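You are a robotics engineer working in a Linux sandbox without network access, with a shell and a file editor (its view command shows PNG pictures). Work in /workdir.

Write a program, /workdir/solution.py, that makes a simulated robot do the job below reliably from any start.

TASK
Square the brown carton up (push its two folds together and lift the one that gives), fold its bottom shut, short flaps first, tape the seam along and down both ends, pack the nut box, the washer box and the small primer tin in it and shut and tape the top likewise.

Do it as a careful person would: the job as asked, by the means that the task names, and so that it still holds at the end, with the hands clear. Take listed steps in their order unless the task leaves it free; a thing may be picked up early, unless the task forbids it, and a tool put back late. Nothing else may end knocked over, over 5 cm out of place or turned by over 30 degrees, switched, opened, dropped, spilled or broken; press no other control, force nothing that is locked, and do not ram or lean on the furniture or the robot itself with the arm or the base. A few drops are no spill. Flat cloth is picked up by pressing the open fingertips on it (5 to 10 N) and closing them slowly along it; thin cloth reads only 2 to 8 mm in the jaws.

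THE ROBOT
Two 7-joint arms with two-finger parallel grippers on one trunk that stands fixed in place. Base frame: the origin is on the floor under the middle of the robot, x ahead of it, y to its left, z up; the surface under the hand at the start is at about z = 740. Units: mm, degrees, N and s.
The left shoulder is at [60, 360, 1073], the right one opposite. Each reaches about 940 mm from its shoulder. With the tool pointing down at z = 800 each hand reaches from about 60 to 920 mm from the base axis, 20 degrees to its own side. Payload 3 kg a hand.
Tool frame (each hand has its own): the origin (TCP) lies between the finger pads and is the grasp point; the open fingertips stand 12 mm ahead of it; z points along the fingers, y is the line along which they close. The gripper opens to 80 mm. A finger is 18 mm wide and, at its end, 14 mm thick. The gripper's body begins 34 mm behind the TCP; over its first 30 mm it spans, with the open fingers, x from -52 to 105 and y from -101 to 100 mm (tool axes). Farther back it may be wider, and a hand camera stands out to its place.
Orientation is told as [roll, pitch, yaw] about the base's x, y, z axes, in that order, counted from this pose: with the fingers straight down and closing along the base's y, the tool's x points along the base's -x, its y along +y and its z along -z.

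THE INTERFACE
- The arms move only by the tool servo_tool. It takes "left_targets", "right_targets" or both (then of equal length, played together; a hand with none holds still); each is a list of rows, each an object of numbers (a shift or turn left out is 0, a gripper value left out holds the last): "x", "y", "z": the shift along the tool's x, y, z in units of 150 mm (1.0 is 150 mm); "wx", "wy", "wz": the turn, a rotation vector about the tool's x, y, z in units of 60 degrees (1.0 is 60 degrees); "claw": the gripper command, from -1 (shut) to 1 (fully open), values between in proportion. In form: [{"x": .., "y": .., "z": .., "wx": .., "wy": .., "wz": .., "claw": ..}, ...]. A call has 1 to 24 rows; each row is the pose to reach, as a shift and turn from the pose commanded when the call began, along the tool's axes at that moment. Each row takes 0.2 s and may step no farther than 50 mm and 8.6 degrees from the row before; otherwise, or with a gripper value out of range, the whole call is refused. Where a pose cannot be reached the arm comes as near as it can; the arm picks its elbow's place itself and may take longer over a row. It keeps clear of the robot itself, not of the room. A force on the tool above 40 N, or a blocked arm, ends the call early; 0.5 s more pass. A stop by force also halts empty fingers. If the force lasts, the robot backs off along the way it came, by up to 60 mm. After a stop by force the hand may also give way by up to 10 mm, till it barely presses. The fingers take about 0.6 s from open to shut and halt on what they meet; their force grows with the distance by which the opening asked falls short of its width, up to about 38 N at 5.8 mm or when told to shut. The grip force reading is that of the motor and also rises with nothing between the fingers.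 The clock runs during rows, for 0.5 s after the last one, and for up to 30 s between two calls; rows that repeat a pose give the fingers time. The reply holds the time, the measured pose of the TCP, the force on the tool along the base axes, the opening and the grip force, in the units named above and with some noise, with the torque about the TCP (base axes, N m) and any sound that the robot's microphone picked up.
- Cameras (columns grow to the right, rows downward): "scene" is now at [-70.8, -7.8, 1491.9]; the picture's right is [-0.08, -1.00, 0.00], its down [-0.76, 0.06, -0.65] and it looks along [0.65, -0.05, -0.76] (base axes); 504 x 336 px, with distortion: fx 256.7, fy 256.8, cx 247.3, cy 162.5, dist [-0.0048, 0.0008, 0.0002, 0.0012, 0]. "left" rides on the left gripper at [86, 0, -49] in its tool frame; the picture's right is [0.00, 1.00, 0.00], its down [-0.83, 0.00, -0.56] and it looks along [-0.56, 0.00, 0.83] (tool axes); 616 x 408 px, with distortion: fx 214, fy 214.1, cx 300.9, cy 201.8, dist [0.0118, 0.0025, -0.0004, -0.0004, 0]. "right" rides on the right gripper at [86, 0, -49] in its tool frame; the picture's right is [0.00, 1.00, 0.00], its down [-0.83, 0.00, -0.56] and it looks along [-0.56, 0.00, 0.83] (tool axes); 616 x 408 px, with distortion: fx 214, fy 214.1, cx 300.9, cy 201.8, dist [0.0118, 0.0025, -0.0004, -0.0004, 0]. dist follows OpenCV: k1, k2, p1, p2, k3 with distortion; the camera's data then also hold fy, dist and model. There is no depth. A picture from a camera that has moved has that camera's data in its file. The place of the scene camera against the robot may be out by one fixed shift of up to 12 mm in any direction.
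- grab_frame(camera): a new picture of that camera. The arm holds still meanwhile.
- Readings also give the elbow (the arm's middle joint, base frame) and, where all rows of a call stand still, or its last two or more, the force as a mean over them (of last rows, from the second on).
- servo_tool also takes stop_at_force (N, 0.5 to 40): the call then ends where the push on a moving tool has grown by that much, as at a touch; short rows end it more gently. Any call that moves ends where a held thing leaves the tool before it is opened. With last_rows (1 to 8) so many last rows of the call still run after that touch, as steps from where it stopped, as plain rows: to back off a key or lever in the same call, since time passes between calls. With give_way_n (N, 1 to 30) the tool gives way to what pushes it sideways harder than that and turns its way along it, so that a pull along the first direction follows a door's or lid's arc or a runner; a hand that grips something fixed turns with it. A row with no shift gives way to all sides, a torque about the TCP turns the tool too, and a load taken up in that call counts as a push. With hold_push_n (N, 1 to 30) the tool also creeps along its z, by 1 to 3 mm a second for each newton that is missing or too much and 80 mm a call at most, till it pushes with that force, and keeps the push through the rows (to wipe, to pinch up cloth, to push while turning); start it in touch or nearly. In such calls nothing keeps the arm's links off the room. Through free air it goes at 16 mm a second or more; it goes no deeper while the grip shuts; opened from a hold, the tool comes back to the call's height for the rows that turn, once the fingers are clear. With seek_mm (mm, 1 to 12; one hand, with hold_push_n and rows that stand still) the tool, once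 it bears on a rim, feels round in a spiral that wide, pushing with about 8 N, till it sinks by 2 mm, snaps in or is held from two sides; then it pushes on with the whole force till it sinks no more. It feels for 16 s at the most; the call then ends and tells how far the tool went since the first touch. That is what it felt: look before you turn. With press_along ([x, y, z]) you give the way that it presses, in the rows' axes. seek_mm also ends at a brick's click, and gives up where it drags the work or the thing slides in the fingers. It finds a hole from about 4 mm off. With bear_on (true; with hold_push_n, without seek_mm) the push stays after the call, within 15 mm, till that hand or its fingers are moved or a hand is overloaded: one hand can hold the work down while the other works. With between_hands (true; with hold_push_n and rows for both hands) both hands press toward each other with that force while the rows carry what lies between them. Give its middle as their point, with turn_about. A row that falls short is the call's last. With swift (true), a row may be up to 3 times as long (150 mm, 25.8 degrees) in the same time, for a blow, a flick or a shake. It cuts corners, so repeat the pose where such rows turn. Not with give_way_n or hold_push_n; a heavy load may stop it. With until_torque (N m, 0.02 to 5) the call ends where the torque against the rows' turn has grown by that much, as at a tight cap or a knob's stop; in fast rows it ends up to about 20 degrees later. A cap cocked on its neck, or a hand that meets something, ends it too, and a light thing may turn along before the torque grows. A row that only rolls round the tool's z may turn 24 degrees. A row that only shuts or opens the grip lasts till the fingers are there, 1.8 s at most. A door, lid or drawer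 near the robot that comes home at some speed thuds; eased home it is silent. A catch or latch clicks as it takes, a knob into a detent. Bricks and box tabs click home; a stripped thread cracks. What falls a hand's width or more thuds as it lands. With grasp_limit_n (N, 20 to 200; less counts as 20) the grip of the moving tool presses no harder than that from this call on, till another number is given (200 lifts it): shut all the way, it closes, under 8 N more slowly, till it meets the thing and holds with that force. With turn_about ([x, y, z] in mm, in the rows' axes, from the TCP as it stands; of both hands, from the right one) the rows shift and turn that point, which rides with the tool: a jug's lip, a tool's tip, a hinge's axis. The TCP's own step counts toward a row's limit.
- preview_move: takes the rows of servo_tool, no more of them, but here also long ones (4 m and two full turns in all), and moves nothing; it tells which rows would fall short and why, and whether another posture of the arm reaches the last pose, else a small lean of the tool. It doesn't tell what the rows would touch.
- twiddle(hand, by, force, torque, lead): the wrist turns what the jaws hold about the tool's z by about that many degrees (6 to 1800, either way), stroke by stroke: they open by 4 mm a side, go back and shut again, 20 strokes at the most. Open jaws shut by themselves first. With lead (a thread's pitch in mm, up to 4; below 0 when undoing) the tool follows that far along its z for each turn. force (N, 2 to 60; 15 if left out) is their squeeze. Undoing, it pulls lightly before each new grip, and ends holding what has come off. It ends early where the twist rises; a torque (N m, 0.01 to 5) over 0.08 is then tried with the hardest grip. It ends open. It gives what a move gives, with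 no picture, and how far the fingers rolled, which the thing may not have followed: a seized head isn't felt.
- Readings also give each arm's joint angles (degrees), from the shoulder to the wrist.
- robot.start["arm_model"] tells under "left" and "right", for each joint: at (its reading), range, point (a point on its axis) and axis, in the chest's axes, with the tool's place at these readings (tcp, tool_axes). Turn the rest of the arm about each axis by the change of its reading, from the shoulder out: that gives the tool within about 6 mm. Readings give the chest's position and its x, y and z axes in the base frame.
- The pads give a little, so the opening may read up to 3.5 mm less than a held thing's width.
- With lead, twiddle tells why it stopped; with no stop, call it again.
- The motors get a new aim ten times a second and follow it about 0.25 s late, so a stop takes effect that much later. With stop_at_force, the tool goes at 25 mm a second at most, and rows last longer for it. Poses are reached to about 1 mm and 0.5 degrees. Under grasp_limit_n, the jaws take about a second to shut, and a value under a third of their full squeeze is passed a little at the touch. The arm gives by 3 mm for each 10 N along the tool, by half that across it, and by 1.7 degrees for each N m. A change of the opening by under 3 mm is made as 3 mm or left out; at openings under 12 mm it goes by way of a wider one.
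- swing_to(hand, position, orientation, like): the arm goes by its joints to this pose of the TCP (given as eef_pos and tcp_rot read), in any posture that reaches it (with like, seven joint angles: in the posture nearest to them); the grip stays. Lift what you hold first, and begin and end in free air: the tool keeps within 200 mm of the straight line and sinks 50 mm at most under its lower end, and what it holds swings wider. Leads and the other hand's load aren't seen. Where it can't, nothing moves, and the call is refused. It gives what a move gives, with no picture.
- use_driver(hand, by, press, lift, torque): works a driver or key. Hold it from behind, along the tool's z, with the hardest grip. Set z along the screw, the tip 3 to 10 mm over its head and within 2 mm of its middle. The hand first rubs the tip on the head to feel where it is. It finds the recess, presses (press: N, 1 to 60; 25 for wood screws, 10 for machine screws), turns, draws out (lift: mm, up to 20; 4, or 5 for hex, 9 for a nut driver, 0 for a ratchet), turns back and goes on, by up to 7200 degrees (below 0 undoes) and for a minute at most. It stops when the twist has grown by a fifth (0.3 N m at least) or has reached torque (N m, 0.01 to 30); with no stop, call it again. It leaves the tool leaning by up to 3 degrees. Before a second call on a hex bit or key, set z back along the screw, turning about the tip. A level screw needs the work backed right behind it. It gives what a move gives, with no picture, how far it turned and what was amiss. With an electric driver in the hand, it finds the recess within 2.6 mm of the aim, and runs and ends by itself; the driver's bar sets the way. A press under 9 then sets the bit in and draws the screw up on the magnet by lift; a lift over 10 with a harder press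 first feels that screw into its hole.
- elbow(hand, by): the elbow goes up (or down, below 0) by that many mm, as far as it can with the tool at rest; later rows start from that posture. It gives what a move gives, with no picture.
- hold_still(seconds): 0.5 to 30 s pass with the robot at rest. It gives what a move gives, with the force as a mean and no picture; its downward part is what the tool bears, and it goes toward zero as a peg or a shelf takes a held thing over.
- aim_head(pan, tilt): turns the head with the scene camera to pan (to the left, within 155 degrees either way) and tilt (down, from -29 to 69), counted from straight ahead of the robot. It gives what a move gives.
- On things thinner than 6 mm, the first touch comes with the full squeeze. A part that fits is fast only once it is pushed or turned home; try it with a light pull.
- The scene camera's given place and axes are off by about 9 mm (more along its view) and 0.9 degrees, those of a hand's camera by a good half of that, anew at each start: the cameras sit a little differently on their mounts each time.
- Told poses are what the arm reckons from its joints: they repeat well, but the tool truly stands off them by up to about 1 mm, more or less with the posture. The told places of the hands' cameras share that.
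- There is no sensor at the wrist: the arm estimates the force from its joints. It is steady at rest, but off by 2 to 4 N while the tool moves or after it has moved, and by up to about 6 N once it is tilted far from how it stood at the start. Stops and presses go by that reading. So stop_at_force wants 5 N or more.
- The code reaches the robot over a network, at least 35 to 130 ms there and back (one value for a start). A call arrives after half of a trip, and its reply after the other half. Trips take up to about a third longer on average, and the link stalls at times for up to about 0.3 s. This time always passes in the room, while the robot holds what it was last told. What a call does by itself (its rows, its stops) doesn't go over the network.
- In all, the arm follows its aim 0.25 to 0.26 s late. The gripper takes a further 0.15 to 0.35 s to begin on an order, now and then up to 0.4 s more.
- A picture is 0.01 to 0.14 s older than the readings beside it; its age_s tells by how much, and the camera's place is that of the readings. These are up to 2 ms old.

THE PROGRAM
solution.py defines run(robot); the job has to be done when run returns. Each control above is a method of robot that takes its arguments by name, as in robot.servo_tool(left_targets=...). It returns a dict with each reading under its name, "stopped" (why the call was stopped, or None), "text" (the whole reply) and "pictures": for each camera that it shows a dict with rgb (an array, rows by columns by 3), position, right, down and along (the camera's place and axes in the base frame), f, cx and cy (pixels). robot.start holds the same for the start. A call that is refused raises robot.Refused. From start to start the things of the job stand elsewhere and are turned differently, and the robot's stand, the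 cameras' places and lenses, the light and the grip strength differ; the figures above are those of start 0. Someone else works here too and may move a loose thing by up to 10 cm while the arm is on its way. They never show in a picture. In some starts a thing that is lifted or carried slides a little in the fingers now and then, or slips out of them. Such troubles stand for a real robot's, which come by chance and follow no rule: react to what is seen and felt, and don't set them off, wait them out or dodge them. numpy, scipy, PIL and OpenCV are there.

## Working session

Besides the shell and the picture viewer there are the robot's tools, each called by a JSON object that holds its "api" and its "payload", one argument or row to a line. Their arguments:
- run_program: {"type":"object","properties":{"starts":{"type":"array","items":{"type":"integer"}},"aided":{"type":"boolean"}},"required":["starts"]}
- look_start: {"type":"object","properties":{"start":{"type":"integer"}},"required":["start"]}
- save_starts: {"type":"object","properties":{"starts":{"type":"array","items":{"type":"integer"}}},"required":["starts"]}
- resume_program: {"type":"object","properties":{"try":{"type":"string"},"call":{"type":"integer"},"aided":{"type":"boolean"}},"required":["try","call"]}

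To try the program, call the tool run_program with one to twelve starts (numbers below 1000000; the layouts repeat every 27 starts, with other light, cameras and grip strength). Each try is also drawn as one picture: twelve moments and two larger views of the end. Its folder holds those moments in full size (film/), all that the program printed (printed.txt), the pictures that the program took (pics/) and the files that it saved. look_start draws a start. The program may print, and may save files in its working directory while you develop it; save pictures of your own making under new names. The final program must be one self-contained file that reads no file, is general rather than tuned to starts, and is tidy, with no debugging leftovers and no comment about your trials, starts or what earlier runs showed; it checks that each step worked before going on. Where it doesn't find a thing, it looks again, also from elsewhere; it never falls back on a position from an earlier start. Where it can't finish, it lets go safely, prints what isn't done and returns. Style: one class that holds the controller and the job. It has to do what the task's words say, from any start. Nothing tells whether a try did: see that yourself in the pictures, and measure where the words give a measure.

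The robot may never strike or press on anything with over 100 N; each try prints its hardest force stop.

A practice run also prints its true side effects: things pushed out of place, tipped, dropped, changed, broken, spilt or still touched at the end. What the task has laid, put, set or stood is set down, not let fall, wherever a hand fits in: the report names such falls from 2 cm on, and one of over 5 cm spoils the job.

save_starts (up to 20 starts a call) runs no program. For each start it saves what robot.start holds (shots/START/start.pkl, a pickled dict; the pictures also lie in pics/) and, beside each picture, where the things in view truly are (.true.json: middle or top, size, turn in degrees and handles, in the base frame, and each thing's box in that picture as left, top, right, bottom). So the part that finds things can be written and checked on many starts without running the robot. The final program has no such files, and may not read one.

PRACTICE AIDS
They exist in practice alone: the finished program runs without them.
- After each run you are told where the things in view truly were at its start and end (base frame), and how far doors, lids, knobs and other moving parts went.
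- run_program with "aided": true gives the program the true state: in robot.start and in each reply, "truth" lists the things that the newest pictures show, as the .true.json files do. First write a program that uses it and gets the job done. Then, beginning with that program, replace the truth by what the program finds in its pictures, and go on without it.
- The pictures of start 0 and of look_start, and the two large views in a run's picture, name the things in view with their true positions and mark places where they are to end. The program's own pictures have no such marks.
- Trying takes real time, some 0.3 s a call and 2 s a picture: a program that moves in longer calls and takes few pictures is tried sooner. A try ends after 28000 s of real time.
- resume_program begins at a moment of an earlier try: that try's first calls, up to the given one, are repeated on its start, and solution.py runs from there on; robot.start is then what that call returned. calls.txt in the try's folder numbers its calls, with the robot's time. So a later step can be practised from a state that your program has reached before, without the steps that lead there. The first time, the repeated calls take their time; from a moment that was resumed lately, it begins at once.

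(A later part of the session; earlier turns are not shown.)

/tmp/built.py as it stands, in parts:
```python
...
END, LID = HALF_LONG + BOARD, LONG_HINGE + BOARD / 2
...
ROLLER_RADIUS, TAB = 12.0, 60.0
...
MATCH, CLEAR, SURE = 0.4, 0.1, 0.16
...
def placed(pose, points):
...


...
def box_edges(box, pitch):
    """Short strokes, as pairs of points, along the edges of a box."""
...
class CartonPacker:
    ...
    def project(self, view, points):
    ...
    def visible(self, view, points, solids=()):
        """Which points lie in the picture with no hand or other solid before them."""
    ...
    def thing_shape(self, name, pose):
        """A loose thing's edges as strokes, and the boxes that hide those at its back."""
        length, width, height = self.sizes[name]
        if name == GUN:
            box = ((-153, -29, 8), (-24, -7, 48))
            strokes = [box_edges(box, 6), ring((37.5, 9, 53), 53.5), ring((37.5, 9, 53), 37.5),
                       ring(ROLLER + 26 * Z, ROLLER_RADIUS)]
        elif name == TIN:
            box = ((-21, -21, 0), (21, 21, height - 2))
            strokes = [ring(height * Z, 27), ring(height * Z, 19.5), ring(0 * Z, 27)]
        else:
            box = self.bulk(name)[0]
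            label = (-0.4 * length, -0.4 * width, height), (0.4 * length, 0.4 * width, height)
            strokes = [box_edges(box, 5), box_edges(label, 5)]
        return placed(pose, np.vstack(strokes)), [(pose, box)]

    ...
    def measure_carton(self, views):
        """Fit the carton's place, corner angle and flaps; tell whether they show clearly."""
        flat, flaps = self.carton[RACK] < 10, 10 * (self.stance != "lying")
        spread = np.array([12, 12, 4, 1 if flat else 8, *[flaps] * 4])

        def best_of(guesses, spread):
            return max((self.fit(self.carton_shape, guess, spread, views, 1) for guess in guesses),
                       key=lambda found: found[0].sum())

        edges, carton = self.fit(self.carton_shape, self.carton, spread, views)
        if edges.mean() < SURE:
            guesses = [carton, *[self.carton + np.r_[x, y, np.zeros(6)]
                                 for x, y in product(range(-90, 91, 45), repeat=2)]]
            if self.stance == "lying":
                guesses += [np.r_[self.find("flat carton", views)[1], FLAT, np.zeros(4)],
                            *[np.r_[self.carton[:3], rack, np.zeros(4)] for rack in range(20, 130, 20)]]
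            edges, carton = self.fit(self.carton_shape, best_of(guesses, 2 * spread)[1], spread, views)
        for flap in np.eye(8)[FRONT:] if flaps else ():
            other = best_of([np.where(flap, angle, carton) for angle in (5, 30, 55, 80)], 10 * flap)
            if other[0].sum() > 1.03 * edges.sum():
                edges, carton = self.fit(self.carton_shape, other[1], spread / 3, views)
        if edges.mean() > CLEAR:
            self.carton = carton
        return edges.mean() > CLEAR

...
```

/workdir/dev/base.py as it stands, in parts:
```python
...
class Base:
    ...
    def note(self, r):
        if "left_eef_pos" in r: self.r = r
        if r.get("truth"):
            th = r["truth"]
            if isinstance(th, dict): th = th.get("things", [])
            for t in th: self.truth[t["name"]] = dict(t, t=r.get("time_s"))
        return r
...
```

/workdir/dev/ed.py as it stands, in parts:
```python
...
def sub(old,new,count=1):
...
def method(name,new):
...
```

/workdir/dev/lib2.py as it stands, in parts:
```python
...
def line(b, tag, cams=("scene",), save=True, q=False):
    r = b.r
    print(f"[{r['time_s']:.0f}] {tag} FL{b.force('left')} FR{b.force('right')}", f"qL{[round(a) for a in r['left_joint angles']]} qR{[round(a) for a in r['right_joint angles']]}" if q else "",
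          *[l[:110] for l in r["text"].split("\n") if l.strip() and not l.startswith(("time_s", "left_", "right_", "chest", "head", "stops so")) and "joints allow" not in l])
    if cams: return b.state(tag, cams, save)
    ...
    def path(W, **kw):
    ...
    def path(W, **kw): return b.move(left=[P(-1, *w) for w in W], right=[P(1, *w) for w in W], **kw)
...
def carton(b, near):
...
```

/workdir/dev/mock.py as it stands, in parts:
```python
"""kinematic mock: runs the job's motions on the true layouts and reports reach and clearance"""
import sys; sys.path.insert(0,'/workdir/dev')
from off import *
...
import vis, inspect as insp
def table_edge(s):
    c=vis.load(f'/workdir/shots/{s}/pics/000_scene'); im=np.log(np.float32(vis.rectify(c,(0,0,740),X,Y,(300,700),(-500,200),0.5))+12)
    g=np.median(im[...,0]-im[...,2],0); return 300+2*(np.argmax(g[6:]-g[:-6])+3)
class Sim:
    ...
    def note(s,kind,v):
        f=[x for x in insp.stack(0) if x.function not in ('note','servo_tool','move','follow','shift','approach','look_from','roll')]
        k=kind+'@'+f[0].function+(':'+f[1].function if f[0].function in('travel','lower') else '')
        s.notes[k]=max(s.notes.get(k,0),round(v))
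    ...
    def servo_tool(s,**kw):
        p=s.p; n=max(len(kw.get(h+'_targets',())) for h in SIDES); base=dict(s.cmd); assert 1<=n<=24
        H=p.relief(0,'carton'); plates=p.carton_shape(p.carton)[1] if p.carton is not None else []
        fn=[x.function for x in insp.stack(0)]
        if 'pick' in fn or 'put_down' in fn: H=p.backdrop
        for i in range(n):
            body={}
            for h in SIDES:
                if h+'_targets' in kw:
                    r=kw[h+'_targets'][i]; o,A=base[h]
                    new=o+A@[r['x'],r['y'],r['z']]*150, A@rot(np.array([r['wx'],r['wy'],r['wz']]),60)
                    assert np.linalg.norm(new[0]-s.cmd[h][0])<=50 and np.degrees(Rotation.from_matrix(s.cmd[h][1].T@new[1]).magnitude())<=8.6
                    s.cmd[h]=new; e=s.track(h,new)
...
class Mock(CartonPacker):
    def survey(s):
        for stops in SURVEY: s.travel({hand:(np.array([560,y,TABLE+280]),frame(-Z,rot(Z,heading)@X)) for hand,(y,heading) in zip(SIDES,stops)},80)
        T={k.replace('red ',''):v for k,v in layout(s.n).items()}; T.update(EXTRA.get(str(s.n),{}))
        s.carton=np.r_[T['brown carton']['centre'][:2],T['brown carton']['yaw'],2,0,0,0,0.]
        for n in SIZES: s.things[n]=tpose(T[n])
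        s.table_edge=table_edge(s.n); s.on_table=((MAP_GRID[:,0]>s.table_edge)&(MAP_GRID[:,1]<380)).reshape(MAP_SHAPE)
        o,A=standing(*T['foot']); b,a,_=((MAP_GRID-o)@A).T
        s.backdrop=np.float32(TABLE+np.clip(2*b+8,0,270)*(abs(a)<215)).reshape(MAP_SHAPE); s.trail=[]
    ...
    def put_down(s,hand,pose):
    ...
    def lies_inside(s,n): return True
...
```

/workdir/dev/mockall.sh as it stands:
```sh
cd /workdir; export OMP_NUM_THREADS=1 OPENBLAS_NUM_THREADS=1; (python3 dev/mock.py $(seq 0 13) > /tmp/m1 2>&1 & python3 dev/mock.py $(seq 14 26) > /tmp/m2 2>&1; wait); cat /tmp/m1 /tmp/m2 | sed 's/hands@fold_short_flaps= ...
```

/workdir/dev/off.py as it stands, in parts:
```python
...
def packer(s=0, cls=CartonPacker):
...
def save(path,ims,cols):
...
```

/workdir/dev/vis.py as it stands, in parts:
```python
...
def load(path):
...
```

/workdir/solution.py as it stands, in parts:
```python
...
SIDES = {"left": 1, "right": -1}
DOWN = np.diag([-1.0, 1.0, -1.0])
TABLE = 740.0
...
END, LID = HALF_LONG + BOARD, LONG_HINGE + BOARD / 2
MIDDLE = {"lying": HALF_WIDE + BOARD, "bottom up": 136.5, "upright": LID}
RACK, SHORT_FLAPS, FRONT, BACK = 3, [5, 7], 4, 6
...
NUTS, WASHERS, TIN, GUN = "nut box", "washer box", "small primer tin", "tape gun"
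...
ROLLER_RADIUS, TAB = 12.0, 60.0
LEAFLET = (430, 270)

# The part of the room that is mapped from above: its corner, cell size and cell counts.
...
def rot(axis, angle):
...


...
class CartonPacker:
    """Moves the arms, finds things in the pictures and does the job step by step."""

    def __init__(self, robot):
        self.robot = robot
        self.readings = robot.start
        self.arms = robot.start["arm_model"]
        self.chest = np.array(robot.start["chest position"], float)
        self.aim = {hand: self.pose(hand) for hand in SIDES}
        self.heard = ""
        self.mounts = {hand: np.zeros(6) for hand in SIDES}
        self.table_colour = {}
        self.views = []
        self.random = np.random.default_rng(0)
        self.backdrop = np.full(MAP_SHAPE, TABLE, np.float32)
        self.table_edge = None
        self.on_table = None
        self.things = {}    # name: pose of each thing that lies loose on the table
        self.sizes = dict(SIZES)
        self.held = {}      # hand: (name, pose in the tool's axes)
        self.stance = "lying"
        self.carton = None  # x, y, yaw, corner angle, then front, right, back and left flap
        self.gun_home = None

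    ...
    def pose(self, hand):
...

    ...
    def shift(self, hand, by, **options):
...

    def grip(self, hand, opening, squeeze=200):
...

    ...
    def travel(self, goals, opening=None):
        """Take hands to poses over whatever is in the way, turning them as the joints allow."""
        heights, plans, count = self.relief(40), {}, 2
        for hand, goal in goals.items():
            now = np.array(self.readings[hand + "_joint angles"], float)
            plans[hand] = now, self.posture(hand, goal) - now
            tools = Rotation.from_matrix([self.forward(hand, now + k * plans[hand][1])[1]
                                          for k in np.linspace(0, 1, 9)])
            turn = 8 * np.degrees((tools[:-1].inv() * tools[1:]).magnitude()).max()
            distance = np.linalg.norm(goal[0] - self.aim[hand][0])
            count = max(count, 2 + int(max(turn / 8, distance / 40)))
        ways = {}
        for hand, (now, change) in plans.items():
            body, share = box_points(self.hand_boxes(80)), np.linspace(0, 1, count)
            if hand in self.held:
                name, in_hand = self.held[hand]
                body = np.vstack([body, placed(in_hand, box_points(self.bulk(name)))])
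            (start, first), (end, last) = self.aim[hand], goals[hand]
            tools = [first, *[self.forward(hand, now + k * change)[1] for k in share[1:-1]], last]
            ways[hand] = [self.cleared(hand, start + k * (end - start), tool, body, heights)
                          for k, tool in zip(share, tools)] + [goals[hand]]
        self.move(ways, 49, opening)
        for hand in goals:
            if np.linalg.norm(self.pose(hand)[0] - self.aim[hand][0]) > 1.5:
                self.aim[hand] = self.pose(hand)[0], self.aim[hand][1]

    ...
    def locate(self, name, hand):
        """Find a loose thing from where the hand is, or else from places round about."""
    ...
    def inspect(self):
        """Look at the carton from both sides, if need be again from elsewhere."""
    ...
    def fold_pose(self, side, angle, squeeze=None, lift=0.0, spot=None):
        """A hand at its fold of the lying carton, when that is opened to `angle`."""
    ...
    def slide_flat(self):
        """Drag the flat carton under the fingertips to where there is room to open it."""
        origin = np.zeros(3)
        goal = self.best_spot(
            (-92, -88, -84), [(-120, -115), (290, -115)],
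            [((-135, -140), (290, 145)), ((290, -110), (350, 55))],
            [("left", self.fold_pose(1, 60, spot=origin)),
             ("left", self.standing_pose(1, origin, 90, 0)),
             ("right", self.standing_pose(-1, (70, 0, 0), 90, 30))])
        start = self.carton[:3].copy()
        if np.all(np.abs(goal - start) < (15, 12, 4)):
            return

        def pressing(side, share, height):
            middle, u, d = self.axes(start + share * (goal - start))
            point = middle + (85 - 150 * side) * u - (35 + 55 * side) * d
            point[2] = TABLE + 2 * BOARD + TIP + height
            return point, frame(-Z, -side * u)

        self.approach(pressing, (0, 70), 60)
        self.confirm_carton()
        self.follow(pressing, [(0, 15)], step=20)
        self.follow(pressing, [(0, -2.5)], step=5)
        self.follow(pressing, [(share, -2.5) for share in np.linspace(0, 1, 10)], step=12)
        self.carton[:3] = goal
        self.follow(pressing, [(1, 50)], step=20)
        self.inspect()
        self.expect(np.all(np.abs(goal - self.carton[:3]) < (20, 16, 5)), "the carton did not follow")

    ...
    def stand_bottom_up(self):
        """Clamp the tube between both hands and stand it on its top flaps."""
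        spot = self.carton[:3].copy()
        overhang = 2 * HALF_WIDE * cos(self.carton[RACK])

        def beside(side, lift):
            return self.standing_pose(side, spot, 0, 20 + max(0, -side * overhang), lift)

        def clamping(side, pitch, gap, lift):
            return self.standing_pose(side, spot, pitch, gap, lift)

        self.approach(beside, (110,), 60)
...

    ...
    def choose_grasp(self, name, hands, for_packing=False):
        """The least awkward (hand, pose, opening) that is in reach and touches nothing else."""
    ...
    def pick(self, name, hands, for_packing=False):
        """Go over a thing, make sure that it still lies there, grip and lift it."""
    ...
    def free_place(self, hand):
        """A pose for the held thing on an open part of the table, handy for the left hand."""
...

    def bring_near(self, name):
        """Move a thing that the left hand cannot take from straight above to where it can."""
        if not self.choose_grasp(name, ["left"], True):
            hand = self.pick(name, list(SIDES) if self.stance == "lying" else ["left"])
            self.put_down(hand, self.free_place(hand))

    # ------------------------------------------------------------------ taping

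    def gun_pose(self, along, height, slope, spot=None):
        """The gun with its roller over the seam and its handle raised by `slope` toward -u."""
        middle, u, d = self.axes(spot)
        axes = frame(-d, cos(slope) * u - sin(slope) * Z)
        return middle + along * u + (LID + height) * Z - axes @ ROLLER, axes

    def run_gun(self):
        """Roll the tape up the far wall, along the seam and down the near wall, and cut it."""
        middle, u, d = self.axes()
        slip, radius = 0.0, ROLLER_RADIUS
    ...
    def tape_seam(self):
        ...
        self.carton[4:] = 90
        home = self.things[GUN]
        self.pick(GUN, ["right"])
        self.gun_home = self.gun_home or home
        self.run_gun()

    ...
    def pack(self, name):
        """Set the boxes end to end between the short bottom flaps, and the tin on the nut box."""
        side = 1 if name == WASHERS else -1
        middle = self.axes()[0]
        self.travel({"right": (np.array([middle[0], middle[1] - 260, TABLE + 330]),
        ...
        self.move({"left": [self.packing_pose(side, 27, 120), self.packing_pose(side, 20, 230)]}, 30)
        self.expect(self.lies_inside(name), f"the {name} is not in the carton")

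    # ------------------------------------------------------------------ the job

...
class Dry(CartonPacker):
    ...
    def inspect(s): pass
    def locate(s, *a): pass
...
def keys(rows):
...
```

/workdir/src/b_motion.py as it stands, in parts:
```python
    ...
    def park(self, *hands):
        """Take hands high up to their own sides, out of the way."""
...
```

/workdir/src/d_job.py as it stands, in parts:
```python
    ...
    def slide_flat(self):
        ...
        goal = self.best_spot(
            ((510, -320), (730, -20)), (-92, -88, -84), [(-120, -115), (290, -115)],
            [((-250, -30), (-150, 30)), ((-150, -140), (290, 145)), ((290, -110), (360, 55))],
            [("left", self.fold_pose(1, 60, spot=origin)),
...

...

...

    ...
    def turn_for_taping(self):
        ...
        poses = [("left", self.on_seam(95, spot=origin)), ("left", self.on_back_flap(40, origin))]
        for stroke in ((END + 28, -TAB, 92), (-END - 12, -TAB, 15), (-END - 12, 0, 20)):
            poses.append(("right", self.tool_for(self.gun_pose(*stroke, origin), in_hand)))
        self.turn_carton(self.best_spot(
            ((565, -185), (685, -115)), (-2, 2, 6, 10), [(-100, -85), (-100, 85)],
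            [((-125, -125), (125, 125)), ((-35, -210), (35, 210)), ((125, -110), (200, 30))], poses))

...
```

```bash
cd /workdir; python3 - <<'E'
import sys; sys.path.insert(0,'/workdir/dev')
from ed import *
method('bring_near','''    def bring_near(self, name):
        """See that a thing is out of the carton's lane and open to the left hand from above."""
        flat = self.stance == "lying"
        for _ in range(4):
            place = self.things[name][0]
            if (place[1] > LANE_EDGE or not flat) and self.choose_grasp(name, "left", True):
                return
            nearest = sorted(self.things.keys() - {GUN},
                             key=lambda other: np.linalg.norm(self.things[other][0] - place))
            choices = product(nearest, SIDES if flat else ["left"])
            other, hand = next((pair for pair in choices if self.choose_grasp(*pair)), (name, "left"))
            self.park(*SIDES.keys() - {hand})
            self.pick(other, hand)
            self.put_down(hand, self.free_place(hand))
            self.park(hand)
        raise RuntimeError(f"the {name} stays out of reach")
''')
sub("LEAFLET = (430, 270)\n","LEAFLET, LANE_EDGE = (430, 270), 85.0\n")
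sub("((510, -320), (730, -20))","((520, -300), (690, -40))")
sub("[((-250, -30), (-150, 30)), ((-150, -140), (290, 145)), ((290, -110), (360, 55))],","[((-160, -50), (-125, 50)), ((-125, -140), (290, 145)), ((290, -110), (360, 55))],")
sub('''("left", self.fold_pose(1, 60, spot=origin)),
''','''("left", self.fold_pose(1, 60, spot=origin)),
             ("left", (np.array([-85, 26, TABLE + 330]), DOWN)),
''')
sub("((565, -185), (685, -115)), (-2, 2, 6, 10)","((560, -175), (680, -115)), (-1, 2, 5, 8)")
method('work','''    def recover(self):
        """After a mishap: let go safely, draw the hands back and see afresh how things lie."""
        for hand in sorted(SIDES, key=lambda hand: hand in self.held):
            self.aim[hand] = self.pose(hand)
            if hand not in self.held:
                self.grip(hand, min(80, self.readings[hand + "_opening"] + 25))
                self.shift(hand, 25 * Z - 40 * self.aim[hand][1][:, 2], step=15)
            elif self.held[hand][0] == GUN:
                self.put_down(hand, self.gun_home)
            else:
                self.put_down(hand, self.free_place(hand))
        for name in self.sizes.keys() - self.things.keys() - self.packed:
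            if name != GUN and self.stance == "upright" and self.lies_inside(name):
                self.packed.add(name)
            else:
                self.locate(name, "right" if name == GUN else "left")
        self.inspect()

    def attempt(self, purpose, step, *arguments):
        """Try a step up to four times, and tell whether it worked."""
        for count in range(4):
            try:
                if count and step != self.survey:
                    self.recover()
                step(*arguments)
                return True
            except (RuntimeError, self.robot.Refused) as trouble:
                print(f"Trying to {purpose}: {trouble}.")
        return False

    def work(self):
        steps = self.steps()
        while steps and self.attempt(*steps[0]):
            steps.pop(0)
        self.attempt("clear the hands", self.recover) if steps else None
        self.attempt("clear the hands", self.park, *SIDES)
        print("Not done: " + "; ".join(step[0] for step in steps) if steps else "All done.")

''')
sub("        self.stance = \"lying\"\n","        self.packed = set()\n        self.stance = \"lying\"\n")
sub('''        side = 1 if name == WASHERS else -1
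''','''        if name in self.packed:
            return
        side = 1 if name == WASHERS else -1
''')
sub('''is not in the carton")
''','''is not in the carton")
        self.packed.add(name)
''')
sub('''        home = self.things[GUN]
        self.pick(GUN, "right")
        self.gun_home = self.gun_home or home
''','''        self.gun_home = self.gun_home or self.things[GUN]
        self.pick(GUN, "right")
''')
E
cat > dev/harness.py <<'E'


# ---------------------------------------------------------------- development harness
import pickle, sys, time, traceback, copy, os
np.set_printoptions(precision=1, suppress=True, linewidth=250)
STATE = ("arms", "chest", "aim", "mounts", "table_colour", "backdrop", "table_edge", "on_table", "things", "sizes", "held", "packed", "stance", "carton", "gun_home")
def caller(skip=("move", "follow", "shift", "approach", "look_from", "roll", "servo_tool", "look", "<listcomp>", "<genexpr>", "fit", "best_of")):
    f, names = sys._getframe(1), []
    while f and len(names) < 2:
        if f.f_code.co_name not in skip and f.f_code.co_name not in names + ["attempt", "work", "run"] and f.f_globals is globals(): names.append(f.f_code.co_name)
        f = f.f_back
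    return "<".join(names)
class Spy:
    def __init__(s, robot): s.robot, s.start, s.Refused, s.n, s.log = robot, dict(robot.start), robot.Refused, 0, open("log.txt", "w", buffering=1)
    def __getattr__(s, name):
        def call(**kw): s.n += 1; return getattr(s.robot, name)(**kw)
        return call
    def servo_tool(s, **kw):
        s.n += 1; r = s.robot.servo_tool(**kw)
        extra = [l[:150] for l in r["text"].split("\n") if l.strip() and not l.startswith(("time_s", "left_", "right_", "chest", "head", "stops so")) and "joints allow" not in l]
        print(f"{s.n} {r['time_s']:.0f}s {caller()}", *[f"{h[0].upper()}{np.round(r[h + '_eef_pos']).astype(int)} F{np.array(r[h + '_contact_force'])} o{r[h + '_opening']:.0f} q{np.round(r[h + '_joint angles']).astype(int)}" for h in SIDES if h + "_targets" in kw], "!!" if extra else "", *extra, file=s.log)
        return r
class Trial(CartonPacker):
    def __init__(s, robot):
        spy, state = Spy(robot), None
        if "arm_model" not in spy.start or spy.start["time_s"] > 1:
            state = pickle.loads(__import__("zlib").decompress(__import__("base64").b64decode(RESUME)))
            if "left_eef_pos" not in spy.start: spy.start.update(state["readings"])
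            spy.start["arm_model"] = state["arms"]; spy.n = state["n"]
        super().__init__(spy); s.truth, s.seen, s.first, s.fits = {}, {}, 0, []
        if state: s.__dict__.update({k: v for k, v in state.items() if k not in ("readings", "n")}); s.views = [s.look(h) for h in SIDES]
    def say(s, *a): print(f"{s.robot.n} ##", *a, file=s.robot.log)
    def look(s, hand):
        real = s.robot.grab_frame(camera=hand); s.robot.grab_frame = lambda camera: real
        view = super().look(hand); del s.robot.grab_frame
        if s.seen.get("at") != s.readings["time_s"]: s.seen = {"at": s.readings["time_s"]}
        for t in real.get("truth") or []:
            name = t["name"].replace("red ", ""); old = s.truth.get(name); s.truth[name] = s.seen[name] = t
            if name in s.things and np.linalg.norm(s.things[name][0][:2] - t["centre"][:2]) > 6 and old and old["centre"] != t["centre"]: s.say("MOVED", name, old["centre"], t["centre"], t["yaw"], t["tilt"])
        tag = f"v{s.robot.n:03d}{hand[0]}"; cv2.imwrite(tag + ".png", view["rgb"][:, :, ::-1])
        pickle.dump({k: v for k, v in view.items() if k not in ("rgb", "image")} | dict(truth=real.get("truth"), by=caller(), state={k: getattr(s, k) for k in STATE if k not in ("backdrop", "on_table", "arms")}), open(tag + ".pkl", "wb"))
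        return view
    def fit(s, *a): r = super().fit(*a); s.fits.append(r); return r
    def find(s, *a): r = super().find(*a); s.match = r[0]; return r
    def measure(s, name, views):
        ok = super().measure(name, views); t = s.seen.get(name) or (s.truth.get(name) if len(views) > 4 else None); e, p = s.fits[-1]
        s.say("measure", name, ok, f"m{s.match:.2f} e{e.mean():.2f}", p, *(["err", (p - [*t["centre"][:2], t["yaw"] * (name != TIN)] + 90) % 180 - 90, "tilt", t["tilt"]] if t else [])); return ok
    def measure_carton(s, views):
        s.fits = []; before = s.carton.copy(); t0 = time.time(); ok = super().measure_carton(views); e = [f[0] for f in s.fits if f[1] is s.carton]
        s.say("carton", ok, f"e{s.fits[0][0].mean():.2f}", f"e{e[0].mean():.2f} n{len(e[0])}" if e else "", s.carton, "drift", (s.carton - before)[:3], "err", s.carton - true_carton(s.truth if len(views) > 4 else s.seen, s.stance, s.carton), f"{time.time() - t0:.0f}s"); return ok
    def confirm_carton(s, *a):
        try: super().confirm_carton(*a)
        finally: e, p = s.fits[-1]; s.say(f"confirm e{e.mean():.2f} n{len(e)}", (p - s.carton)[:3], "err", (p - true_carton(s.seen, s.stance, s.carton))[:4])
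    def check_hold(s, hand):
        try: super().check_hold(hand)
        finally: e, p = s.fits[-1]; s.say(f"hold {s.held[hand][0]} e{e.mean():.2f} n{len(e)}", p)
    def share(s, colour, *a): r = super().share(colour, *a); s.say("share", colour, round(r, 3)); return r
    def steps(s): return super().steps()[s.first:]
    def attempt(s, purpose, *a):
        s.say("STEP", s.first, purpose, time.strftime("%T"))
        state = {k: v for k, v in s.__dict__.items() if k not in ("robot", "views", "fits", "readings", "seen")} | dict(n=s.robot.n, readings={k: v for k, v in s.readings.items() if k != "pictures"})
        open(f"state{s.robot.n:03d}.z", "wb").write(__import__("zlib").compress(pickle.dumps(state))); s.first += 1
        if s.first > LAST_STEP: raise KeyboardInterrupt
        return super().attempt(purpose, *a)
    def recover(s):
        s.say("RECOVER")
        if STRICT:
            for h in SIDES: s.look(h)
            raise KeyboardInterrupt
        super().recover()
def true_carton(T, stance, near):
    out = np.full(8, np.nan); W = {k.split()[2] if k != "brown carton" else "front": v for k, v in T.items() if k == "brown carton" or k.endswith(" wall")}
    if "front" in W and "back" in W:
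        f, b = np.array(W["front"]["centre"]), np.array(W["back"]["centre"]); yaw = near[2] + (W["front"]["yaw"] - near[2] + 90) % 180 - 90
        A = rot(Z, yaw); v = (b - f) @ A
        out[:4] = (*f[:2], yaw, 180 - W["back"]["now"]) if stance == "lying" else (*(f + b)[:2] / 2, yaw, np.degrees(np.arctan2(v[1], v[0])) % 180)
    if stance != "lying":
        for k, t in T.items():
            if k.endswith("bottom flap" if stance == "bottom up" else "top flap"):
                v = (np.array(t["pivot"]) - [*near[:2], 0]) @ rot(Z, near[2]); out[4 + int(round(np.arctan2(v[1], v[0]) / (np.pi / 2)) + 1) % 4] = t["now"]
    return out
def run(robot):
    try: Trial(robot).work()
    except KeyboardInterrupt: pass
    except Exception: print(traceback.format_exc()[-900:])
E
cat > dev/build.sh <<'E'
#!/bin/bash
# build.sh STRICT LAST_STEP [state file]: solution.py = src + harness
cd /workdir; cat src/*.py dev/harness.py > solution.py
echo "STRICT, LAST_STEP = ${1:-0}, ${2:-99}" >> solution.py
[ -n "$3" ] && echo "RESUME = '$(base64 -w0 $3)'" >> solution.py
python3 -c "import solution" && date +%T
E
cat > dev/lg.sh <<'E'
#!/bin/bash
# lg.sh run [from to]: notes and oddities, or all calls in a range
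cd /workdir; for R in $(ls -d runs/$1*); do echo == $R
if [ -n "$2" ]; then awk -v a=$2 -v b=$3 '$1>=a && $1<=b' $R/log.txt; else grep '##\|!!' $R/log.txt | grep -v 'STEP' | sed 's/ q\[[^]]*\]//g'; fi | sed 's/\[ */[/g; s/\. *\]/]/g; s/  */ /g; s/ nan//g; s/\. / /g; s/True //; s/## //' | cut -c1-${W:-250}; done
E
chmod +x dev/*.sh; export OMP_NUM_THREADS=1; (python3 dev/mock.py 2 6 14 & python3 dev/mock.py 15 19 26; wait) | sed 's/hands@fold_short_flaps=1[12]//; s/hands@fold_long_flaps=\(1[0-4]\|[0-9]\b\)//; s/hands@\(travel:\)\?run_gun=[0-5]\b//g'; dev/build.sh 1
```

```text
15 edge462 t484 [[614,-152,-92],[612,-217,-92],[640,-175,8],[577,-179,-82],[623,-175,8]]     
2 edge474 t515 [('l','nut',[637,212]),('l','sma',[792,259]),[643,-135,-88],[645,-200,-88],[640,-175,8],[606,-133,-76],[623,-175,8]]     
19 edge510 t493 [('l','nut',[637,282]),[672,-99,-88],[675,-164,-88],[640,-175,8],[624,-127,-82],[640,-175,5]]     
6 edge342 t502 [('l','was',[661,177]),[532,-170,-88],[534,-235,-88],[600,-175,8],[560,-184,-76],[589,-175,8]]    hit-r@run_gun=88  
26 edge414 t522 [('r','was',[488,166]),('l','sma',[679,235]),[602,-176,-88],[604,-241,-88],[640,-175,8],[542,-207,-76],[623,-175,8]]     
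14 edge368 t516 [('l','nut',[655,247]),('l','was',[536,142]),[579,-170,-88],[581,-235,-88],[617,-175,8],[542,-184,-76],[600,-175,8]]    hit-r@run_gun=57  
08:14:12
```

{"api": "run_program", "payload": {
  "starts": [12],
  "aided": true
}}

```text
start 12: the program ran to its end; ended at 263 s after 115 calls; force stops 0; side effects: parcel back bottom is still touched; parcel front bottom is still touched; parcel gun is still touched; picture: runs/056_start12/film.png
truly, at the start (base frame, mm): nut box middle [540.0, 126.0, 759.0], turned -112.0 degrees; brown carton inside top [651.0, -181.0, 828.0], turned -137.0 degrees; washer box middle [722.0, 37.0, 756.0], turned -117.0 degrees; small primer tin middle [614.0, 237.0, 760.0], turned 70.0 degrees; brown carton back bottom flap middle [493.0, -260.0, 752.0], turned to 0.0 degrees (shut 90.0, open 0.0); brown carton back wall middle [557.0, -329.0, 752.0], turned to 178.0 degrees (shut 90.0, open 0.0); brown carton right bottom flap middle [470.0, -287.0, 745.0], turned to -0.0 degrees (shut 90.0, open 0.0); brown carton front bottom flap middle [617.0, -145.0, 742.0], turned to 0.0 degrees (shut 90.0, open 0.0); brown carton back top flap middle [621.0, -398.0, 752.0], turned to 0.0 degrees (shut 90.0, open 0.0); brown carton left bottom flap middle [646.0, -124.0, 749.0], turned to 0.0 degrees (shut 90.0, open 0.0); brown carton left wall middle [707.0, -190.0, 749.0], turned to 2.0 degrees (shut 90.0, open 0.0); brown carton front top flap middle [745.0, -282.0, 742.0], turned to 0.0 degrees (shut 90.0, open 0.0); brown carton left top flap middle [768.0, -256.0, 749.0], turned to 0.0 degrees (shut 90.0, open 0.0)
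truly, at the end (base frame, mm): brown carton middle [663.0, -255.0, 876.0], turned 11.0 degrees; nut box middle [540.0, 126.0, 759.0], turned -112.0 degrees; brown carton inside top [646.0, -170.0, 921.0], turned 11.0 degrees; washer box middle [740.0, 189.0, 756.0], turned -20.0 degrees; small primer tin middle [614.0, 237.0, 760.0], turned 70.0 degrees; brown carton left bottom flap middle [569.0, -185.0, 923.0], turned to 89.7 degrees (shut 90.0, open 0.0); red tape gun middle [836.0, -131.0, 1109.0], turned -175.0 degrees; brown carton left wall middle [527.0, -194.0, 876.0], turned to 89.8 degrees (shut 90.0, open 0.0); brown carton back bottom flap middle [638.0, -127.0, 927.0], turned to 90.0 degrees (shut 90.0, open 0.0); brown carton front bottom flap middle [654.0, -213.0, 927.0], turned to 89.7 degrees (shut 90.0, open 0.0); brown carton back wall middle [629.0, -85.0, 876.0], turned to 90.2 degrees (shut 90.0, open 0.0); brown carton left top flap middle [527.0, -194.0, 787.0], turned to 0.0 degrees (shut 90.0, open 0.0); brown carton right bottom flap middle [723.0, -154.0, 923.0], turned to 89.7 degrees (shut 90.0, open 0.0); brown carton back top flap middle [629.0, -86.0, 783.0], turned to 1.3 degrees (shut 90.0, open 0.0); brown carton right wall middle [765.0, -146.0, 876.0], turned to 89.8 degrees (shut 90.0, open 0.0); carton leaflet middle [967.0, -318.0, 873.0], turned -87.0 degrees
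truly, parts that move: brown carton back bottom flap turns from 90 (shut) to 0 (open) degrees: 0 at the start, -0.1 to 90 on the way, 90 at the end; brown carton back wall turns from 90 (shut) to 0 (open) degrees: 178 at the start, 48 to 178 on the way, 90.2 at the end; brown carton right bottom flap turns from 90 (shut) to 0 (open) degrees: -0 at the start, -0 to 119.7 on the way, 89.7 at the end; brown carton front bottom flap turns from 90 (shut) to 0 (open) degrees: 0 at the start, 0 to 90 on the way, 89.7 at the end; brown carton back top flap turns from 90 (shut) to 0 (open) degrees: 0 at the start, -0.1 to 1.6 on the way, 1.3 at the end; brown carton left bottom flap turns from 90 (shut) to 0 (open) degrees: 0 at the start, 0 to 119.5 on the way, 89.7 at the end; brown carton left wall turns from 90 (shut) to 0 (open) degrees: 2 at the start, 2 to 132 on the way, 89.8 at the end; brown carton front top flap turns from 90 (shut) to 0 (open) degrees: 0 at the start, 0 to 4.5 on the way, 0.8 at the end
Trying to tape the bottom: the tape gun does not sit in the fingers as it should.
```

```bash
cd /workdir; dev/lg.sh 056
```

```text
== runs/056_start12
13 carton e0.30 e0.30 n1985 [680.9 -214.4 -136.9 2.2 0 0 0 0] drift [0.9 -0.4 0.1] err [-0.1 -0.4 0.1 0.2] 1s
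13 measure nut box m0.96 e0.30 [541 126.8 68.5] err [1 0.8 0.5] tilt 0
13 measure washer box m0.94 e0.26 [722.4 38.4 63.4] err [0.4 1.4 0.4] tilt 0
13 measure small primer tin m1.00 e0.30 [615 238.6 0] err [1 1.6 0] tilt 0
13 measure tape gun m0.98 e0.29 [674.4 -626.4 -7.5] err [0.4 0.6 -0.5] tilt 0
17 measure washer box m0.90 e0.27 [722.9 38 63.5] err [0.9 1 0.5] tilt 0
23 hold washer box e0.28 n87 [-3.6 2.9 -0]
28 measure washer box m0.96 e0.29 [741.1 191.2 160] err [1.1 2.2 -0] tilt 0
32 confirm e0.23 n498 [1.1 0.9 -0.3] err [1.1 0.5 -0.2 0.2]
39 carton e0.28 e0.28 n749 [608.4 -146.5 -88.2 2 0 0 0 0] drift [0.5 -0.2 -0.2] err [1.4 0.5 -0.2 0.] 0s
42 confirm e0.20 n523 [0.7 -1 0.1] err [2.1 -0.5 -0 0]
53 carton e0.24 e0.24 n683 [610.4 -206.7 -87.8 64.7 0 0 0 0] drift [-0.1 4.8 0.3] err [nan] 0s
64 carton e0.26 e0.26 n1063 [606.4 -204.3 -87.9 87.4 0.2 -1.3 0.1 0.4] drift [-4 2.4 -0.1] err [0.4 1.2 0.1 0.4 -0 -1.3 0.1 0.1] 2s
72 carton e0.25 e0.25 n938 [606.2 -204.3 -87.7 88.6 0.1 62.4 -0.3 61.6] drift [-0.3 0.1 0.2] err [0.2 0.2 -0.7 0.6 -0.1 1.7 -0.3 1.1] 1s
81 carton e0.28 e0.28 n724 [642.8 -176.5 8.1 87.3 0.6 59.9 -1.2 59.9] drift [2.8 -1.5 0.1] err [0.3 -1 0.1 -0.3 0.6 -0.7 -1.2 -0.6] 1s
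100 carton e0.26 e0.22 n702 [645.8 -168.4 11.2 89.8 45.8 7.8 37.4 88.2] drift [3 8.1 3.2] err [-0.2 1.1 0.2 -0.5 -0.1 -79.1 1.4 1.2] 1s
102 measure tape gun m1.00 e0.41 [674 -627.2 -7.1] err [-0 -0.2 -0.1] tilt 0
106 measure tape gun m0.87 e0.38 [675.8 -627.5 -7.2] err [1.8 -0.5 -0.2] tilt 0
112 263s travel<run_gun R[820 -135 1146] F[-4 -0.7 -5.8] o22 !! right hand out of reach, approached as far as the arm can: row 2 (row 2: the arm is stretched; short by 12.0 mm and 0.0 degrees)
113 hold tape gun e0.00 n1 [0 0 0]
113 RECOVER
```

```bash
cd /workdir; python3 - <<'E'
import sys; sys.path.insert(0,'/workdir/dev')
from ed import *
sub("box_edges(box, 6), ring","box_edges(box, 2.5), ring")
sub("key=lambda found: found[0].sum())","key=lambda found: np.sum(found[0] - CLEAR))")
sub("if other[0].sum() > 1.03 * edges.sum():","if np.sum(other[0] - CLEAR) > np.sum(edges - CLEAR) + 4:")
sub("(-1, 2, 5, 8)","(-4, -1, 2, 5)")
sub("for stroke in ((END + 28, -TAB, 92),","for stroke in ((END + 45, 40, 92),")
E
cat >> dev/off.py <<'E'
def recall(run,*tags):
    run=glob.glob(f'/workdir/runs/{run}*')[0]; p=packer(int(run.split('start')[1])); views=[]
    import zlib
    st=[f for f in sorted(glob.glob(run+'/state*.z')) if int(f[-5:-2])<=max(13,int(tags[0][:3]))]
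    if st: p.__dict__.update({k:v for k,v in pickle.loads(zlib.decompress(open(st[-1],'rb').read())).items() if k in('backdrop','on_table')})
    for t in tags:
        v=pickle.load(open(f'{run}/v{t}.pkl','rb')); v['rgb']=cv2.imread(f'{run}/v{t}.png')[:,:,::-1].copy(); v['image']=np.log(np.float32(v['rgb'])+12); views.append(v); p.__dict__.update(v['state'])
    return p,views
def overlay(p,v,*shapes,sc=1.5):
    im=cv2.resize(v['rgb'],None,fx=sc,fy=sc,interpolation=cv2.INTER_CUBIC)
    for (strokes,solids),col in zip(shapes,((0,255,255),(255,0,255))):
        P=strokes[:,0]
        for x,y in p.project(v,P[p.visible(v,P,solids)]): cv2.circle(im,(int((x+.5)*sc),int((y+.5)*sc)),1,col,-1)
    return im[::-1,::-1]
def tool_of(v): return v['hands'][0 if v['hand']=='left' else -1][0]
def hold_shape(p,v):
    (name,(origin,axes)),(place,tool)=p.held[v['hand']],tool_of(v)
    return lambda s:p.thing_shape(name,(place+tool@(rot(Y,s[2])@origin+(s[0],0,s[1])),tool@rot(Y,s[2])@axes))
E
cat > /tmp/t5.py <<'E'
import sys; sys.path.insert(0,'/workdir/dev')
from off import *
ims=[]
for t in ('023l','113r'):
    p,(v,)=recall('056',t); sh=hold_shape(p,v); e,s=p.fit(sh,np.zeros(3),(4,3,4),[v]); print(e.mean(),len(e),s,p.held, [(x['centre'],x['tilt']) for x in v['truth'] if p.held[v['hand']][0] in x['name']], placed(sh(np.zeros(3))[1][0][0],(0,0,p.sizes[p.held[v['hand']][0]][2]/2))); ims.append(overlay(p,v,sh(np.zeros(3)),sh(s),sc=2)[:620,300:900])
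save('/workdir/pics/a.png',ims,2)
E
python3 /tmp/t5.py; W=130 dev/lg.sh 056 18 27
```

```text
0.28360334 87 [-3.82  2.95 -0.07] {'left': ('washer box', (array([ 0.,  0., 25.]), array([[ 1.,  0.,  0.],
       [-0., -1.,  0.],
       [ 0.,  0., -1.]])))} [([744.0, 188.0, 795.0], 0)] [744.07 189.11 795.5 ]
0.43563476 70 [-1.73  6.81 -0.41] {'right': ('tape gun', (array([-38.,  18.,  29.]), array([[-1.,  0.,  0.],
       [-0.,  1.,  0.],
       [ 0.,  0., -1.]])))} [([836.0, -131.0, 1109.0], 90)] [ 836.74 -131.43 1107.59]
== runs/056_start12
18 57s pick<bring_near L[722 38 795] F[-0.9 0 -0.6] o72 q[17 55 12 77 -13 50 -84] 
19 58s pick<bring_near L[722 38 765] F[0.6 0.7 -0.2] o72 q[17 58 12 75 -14 48 -84] 
20 60s grip<pick L[723 38 765] F[0.4 0.9 -0.1] o47 q[17 58 12 75 -14 48 -84] 
21 62s pick<bring_near L[723 38 795] F[-0.2 -0.6 -2.4] o47 q[16 55 13 77 -14 50 -84] 
22 65s travel<put_down L[744 189 804] F[0 -0.6 -2] o47 q[19 48 -6 88 7 45 -10] 
23 hold washer box e0.28 n87 [-3.6 2.9 -0]
24 66s lower<put_down L[741 190 784] F[0.5 0.6 -2.3] o47 q[19 49 -6 88 7 43 -10] 
25 68s lower<put_down L[740 190 768] F[0.5 0.5 -1.6] o47 q[19 51 -6 87 7 42 -10] 
26 69s grip<lower L[740 190 768] F[0.2 -0.2 -0.1] o68 q[19 51 -6 87 7 42 -10] 
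27 70s put_down<bring_near L[740 190 837] F[0.5 -0.1 0.1] o68 q[20 44 -7 90 6 47 -9] 
```

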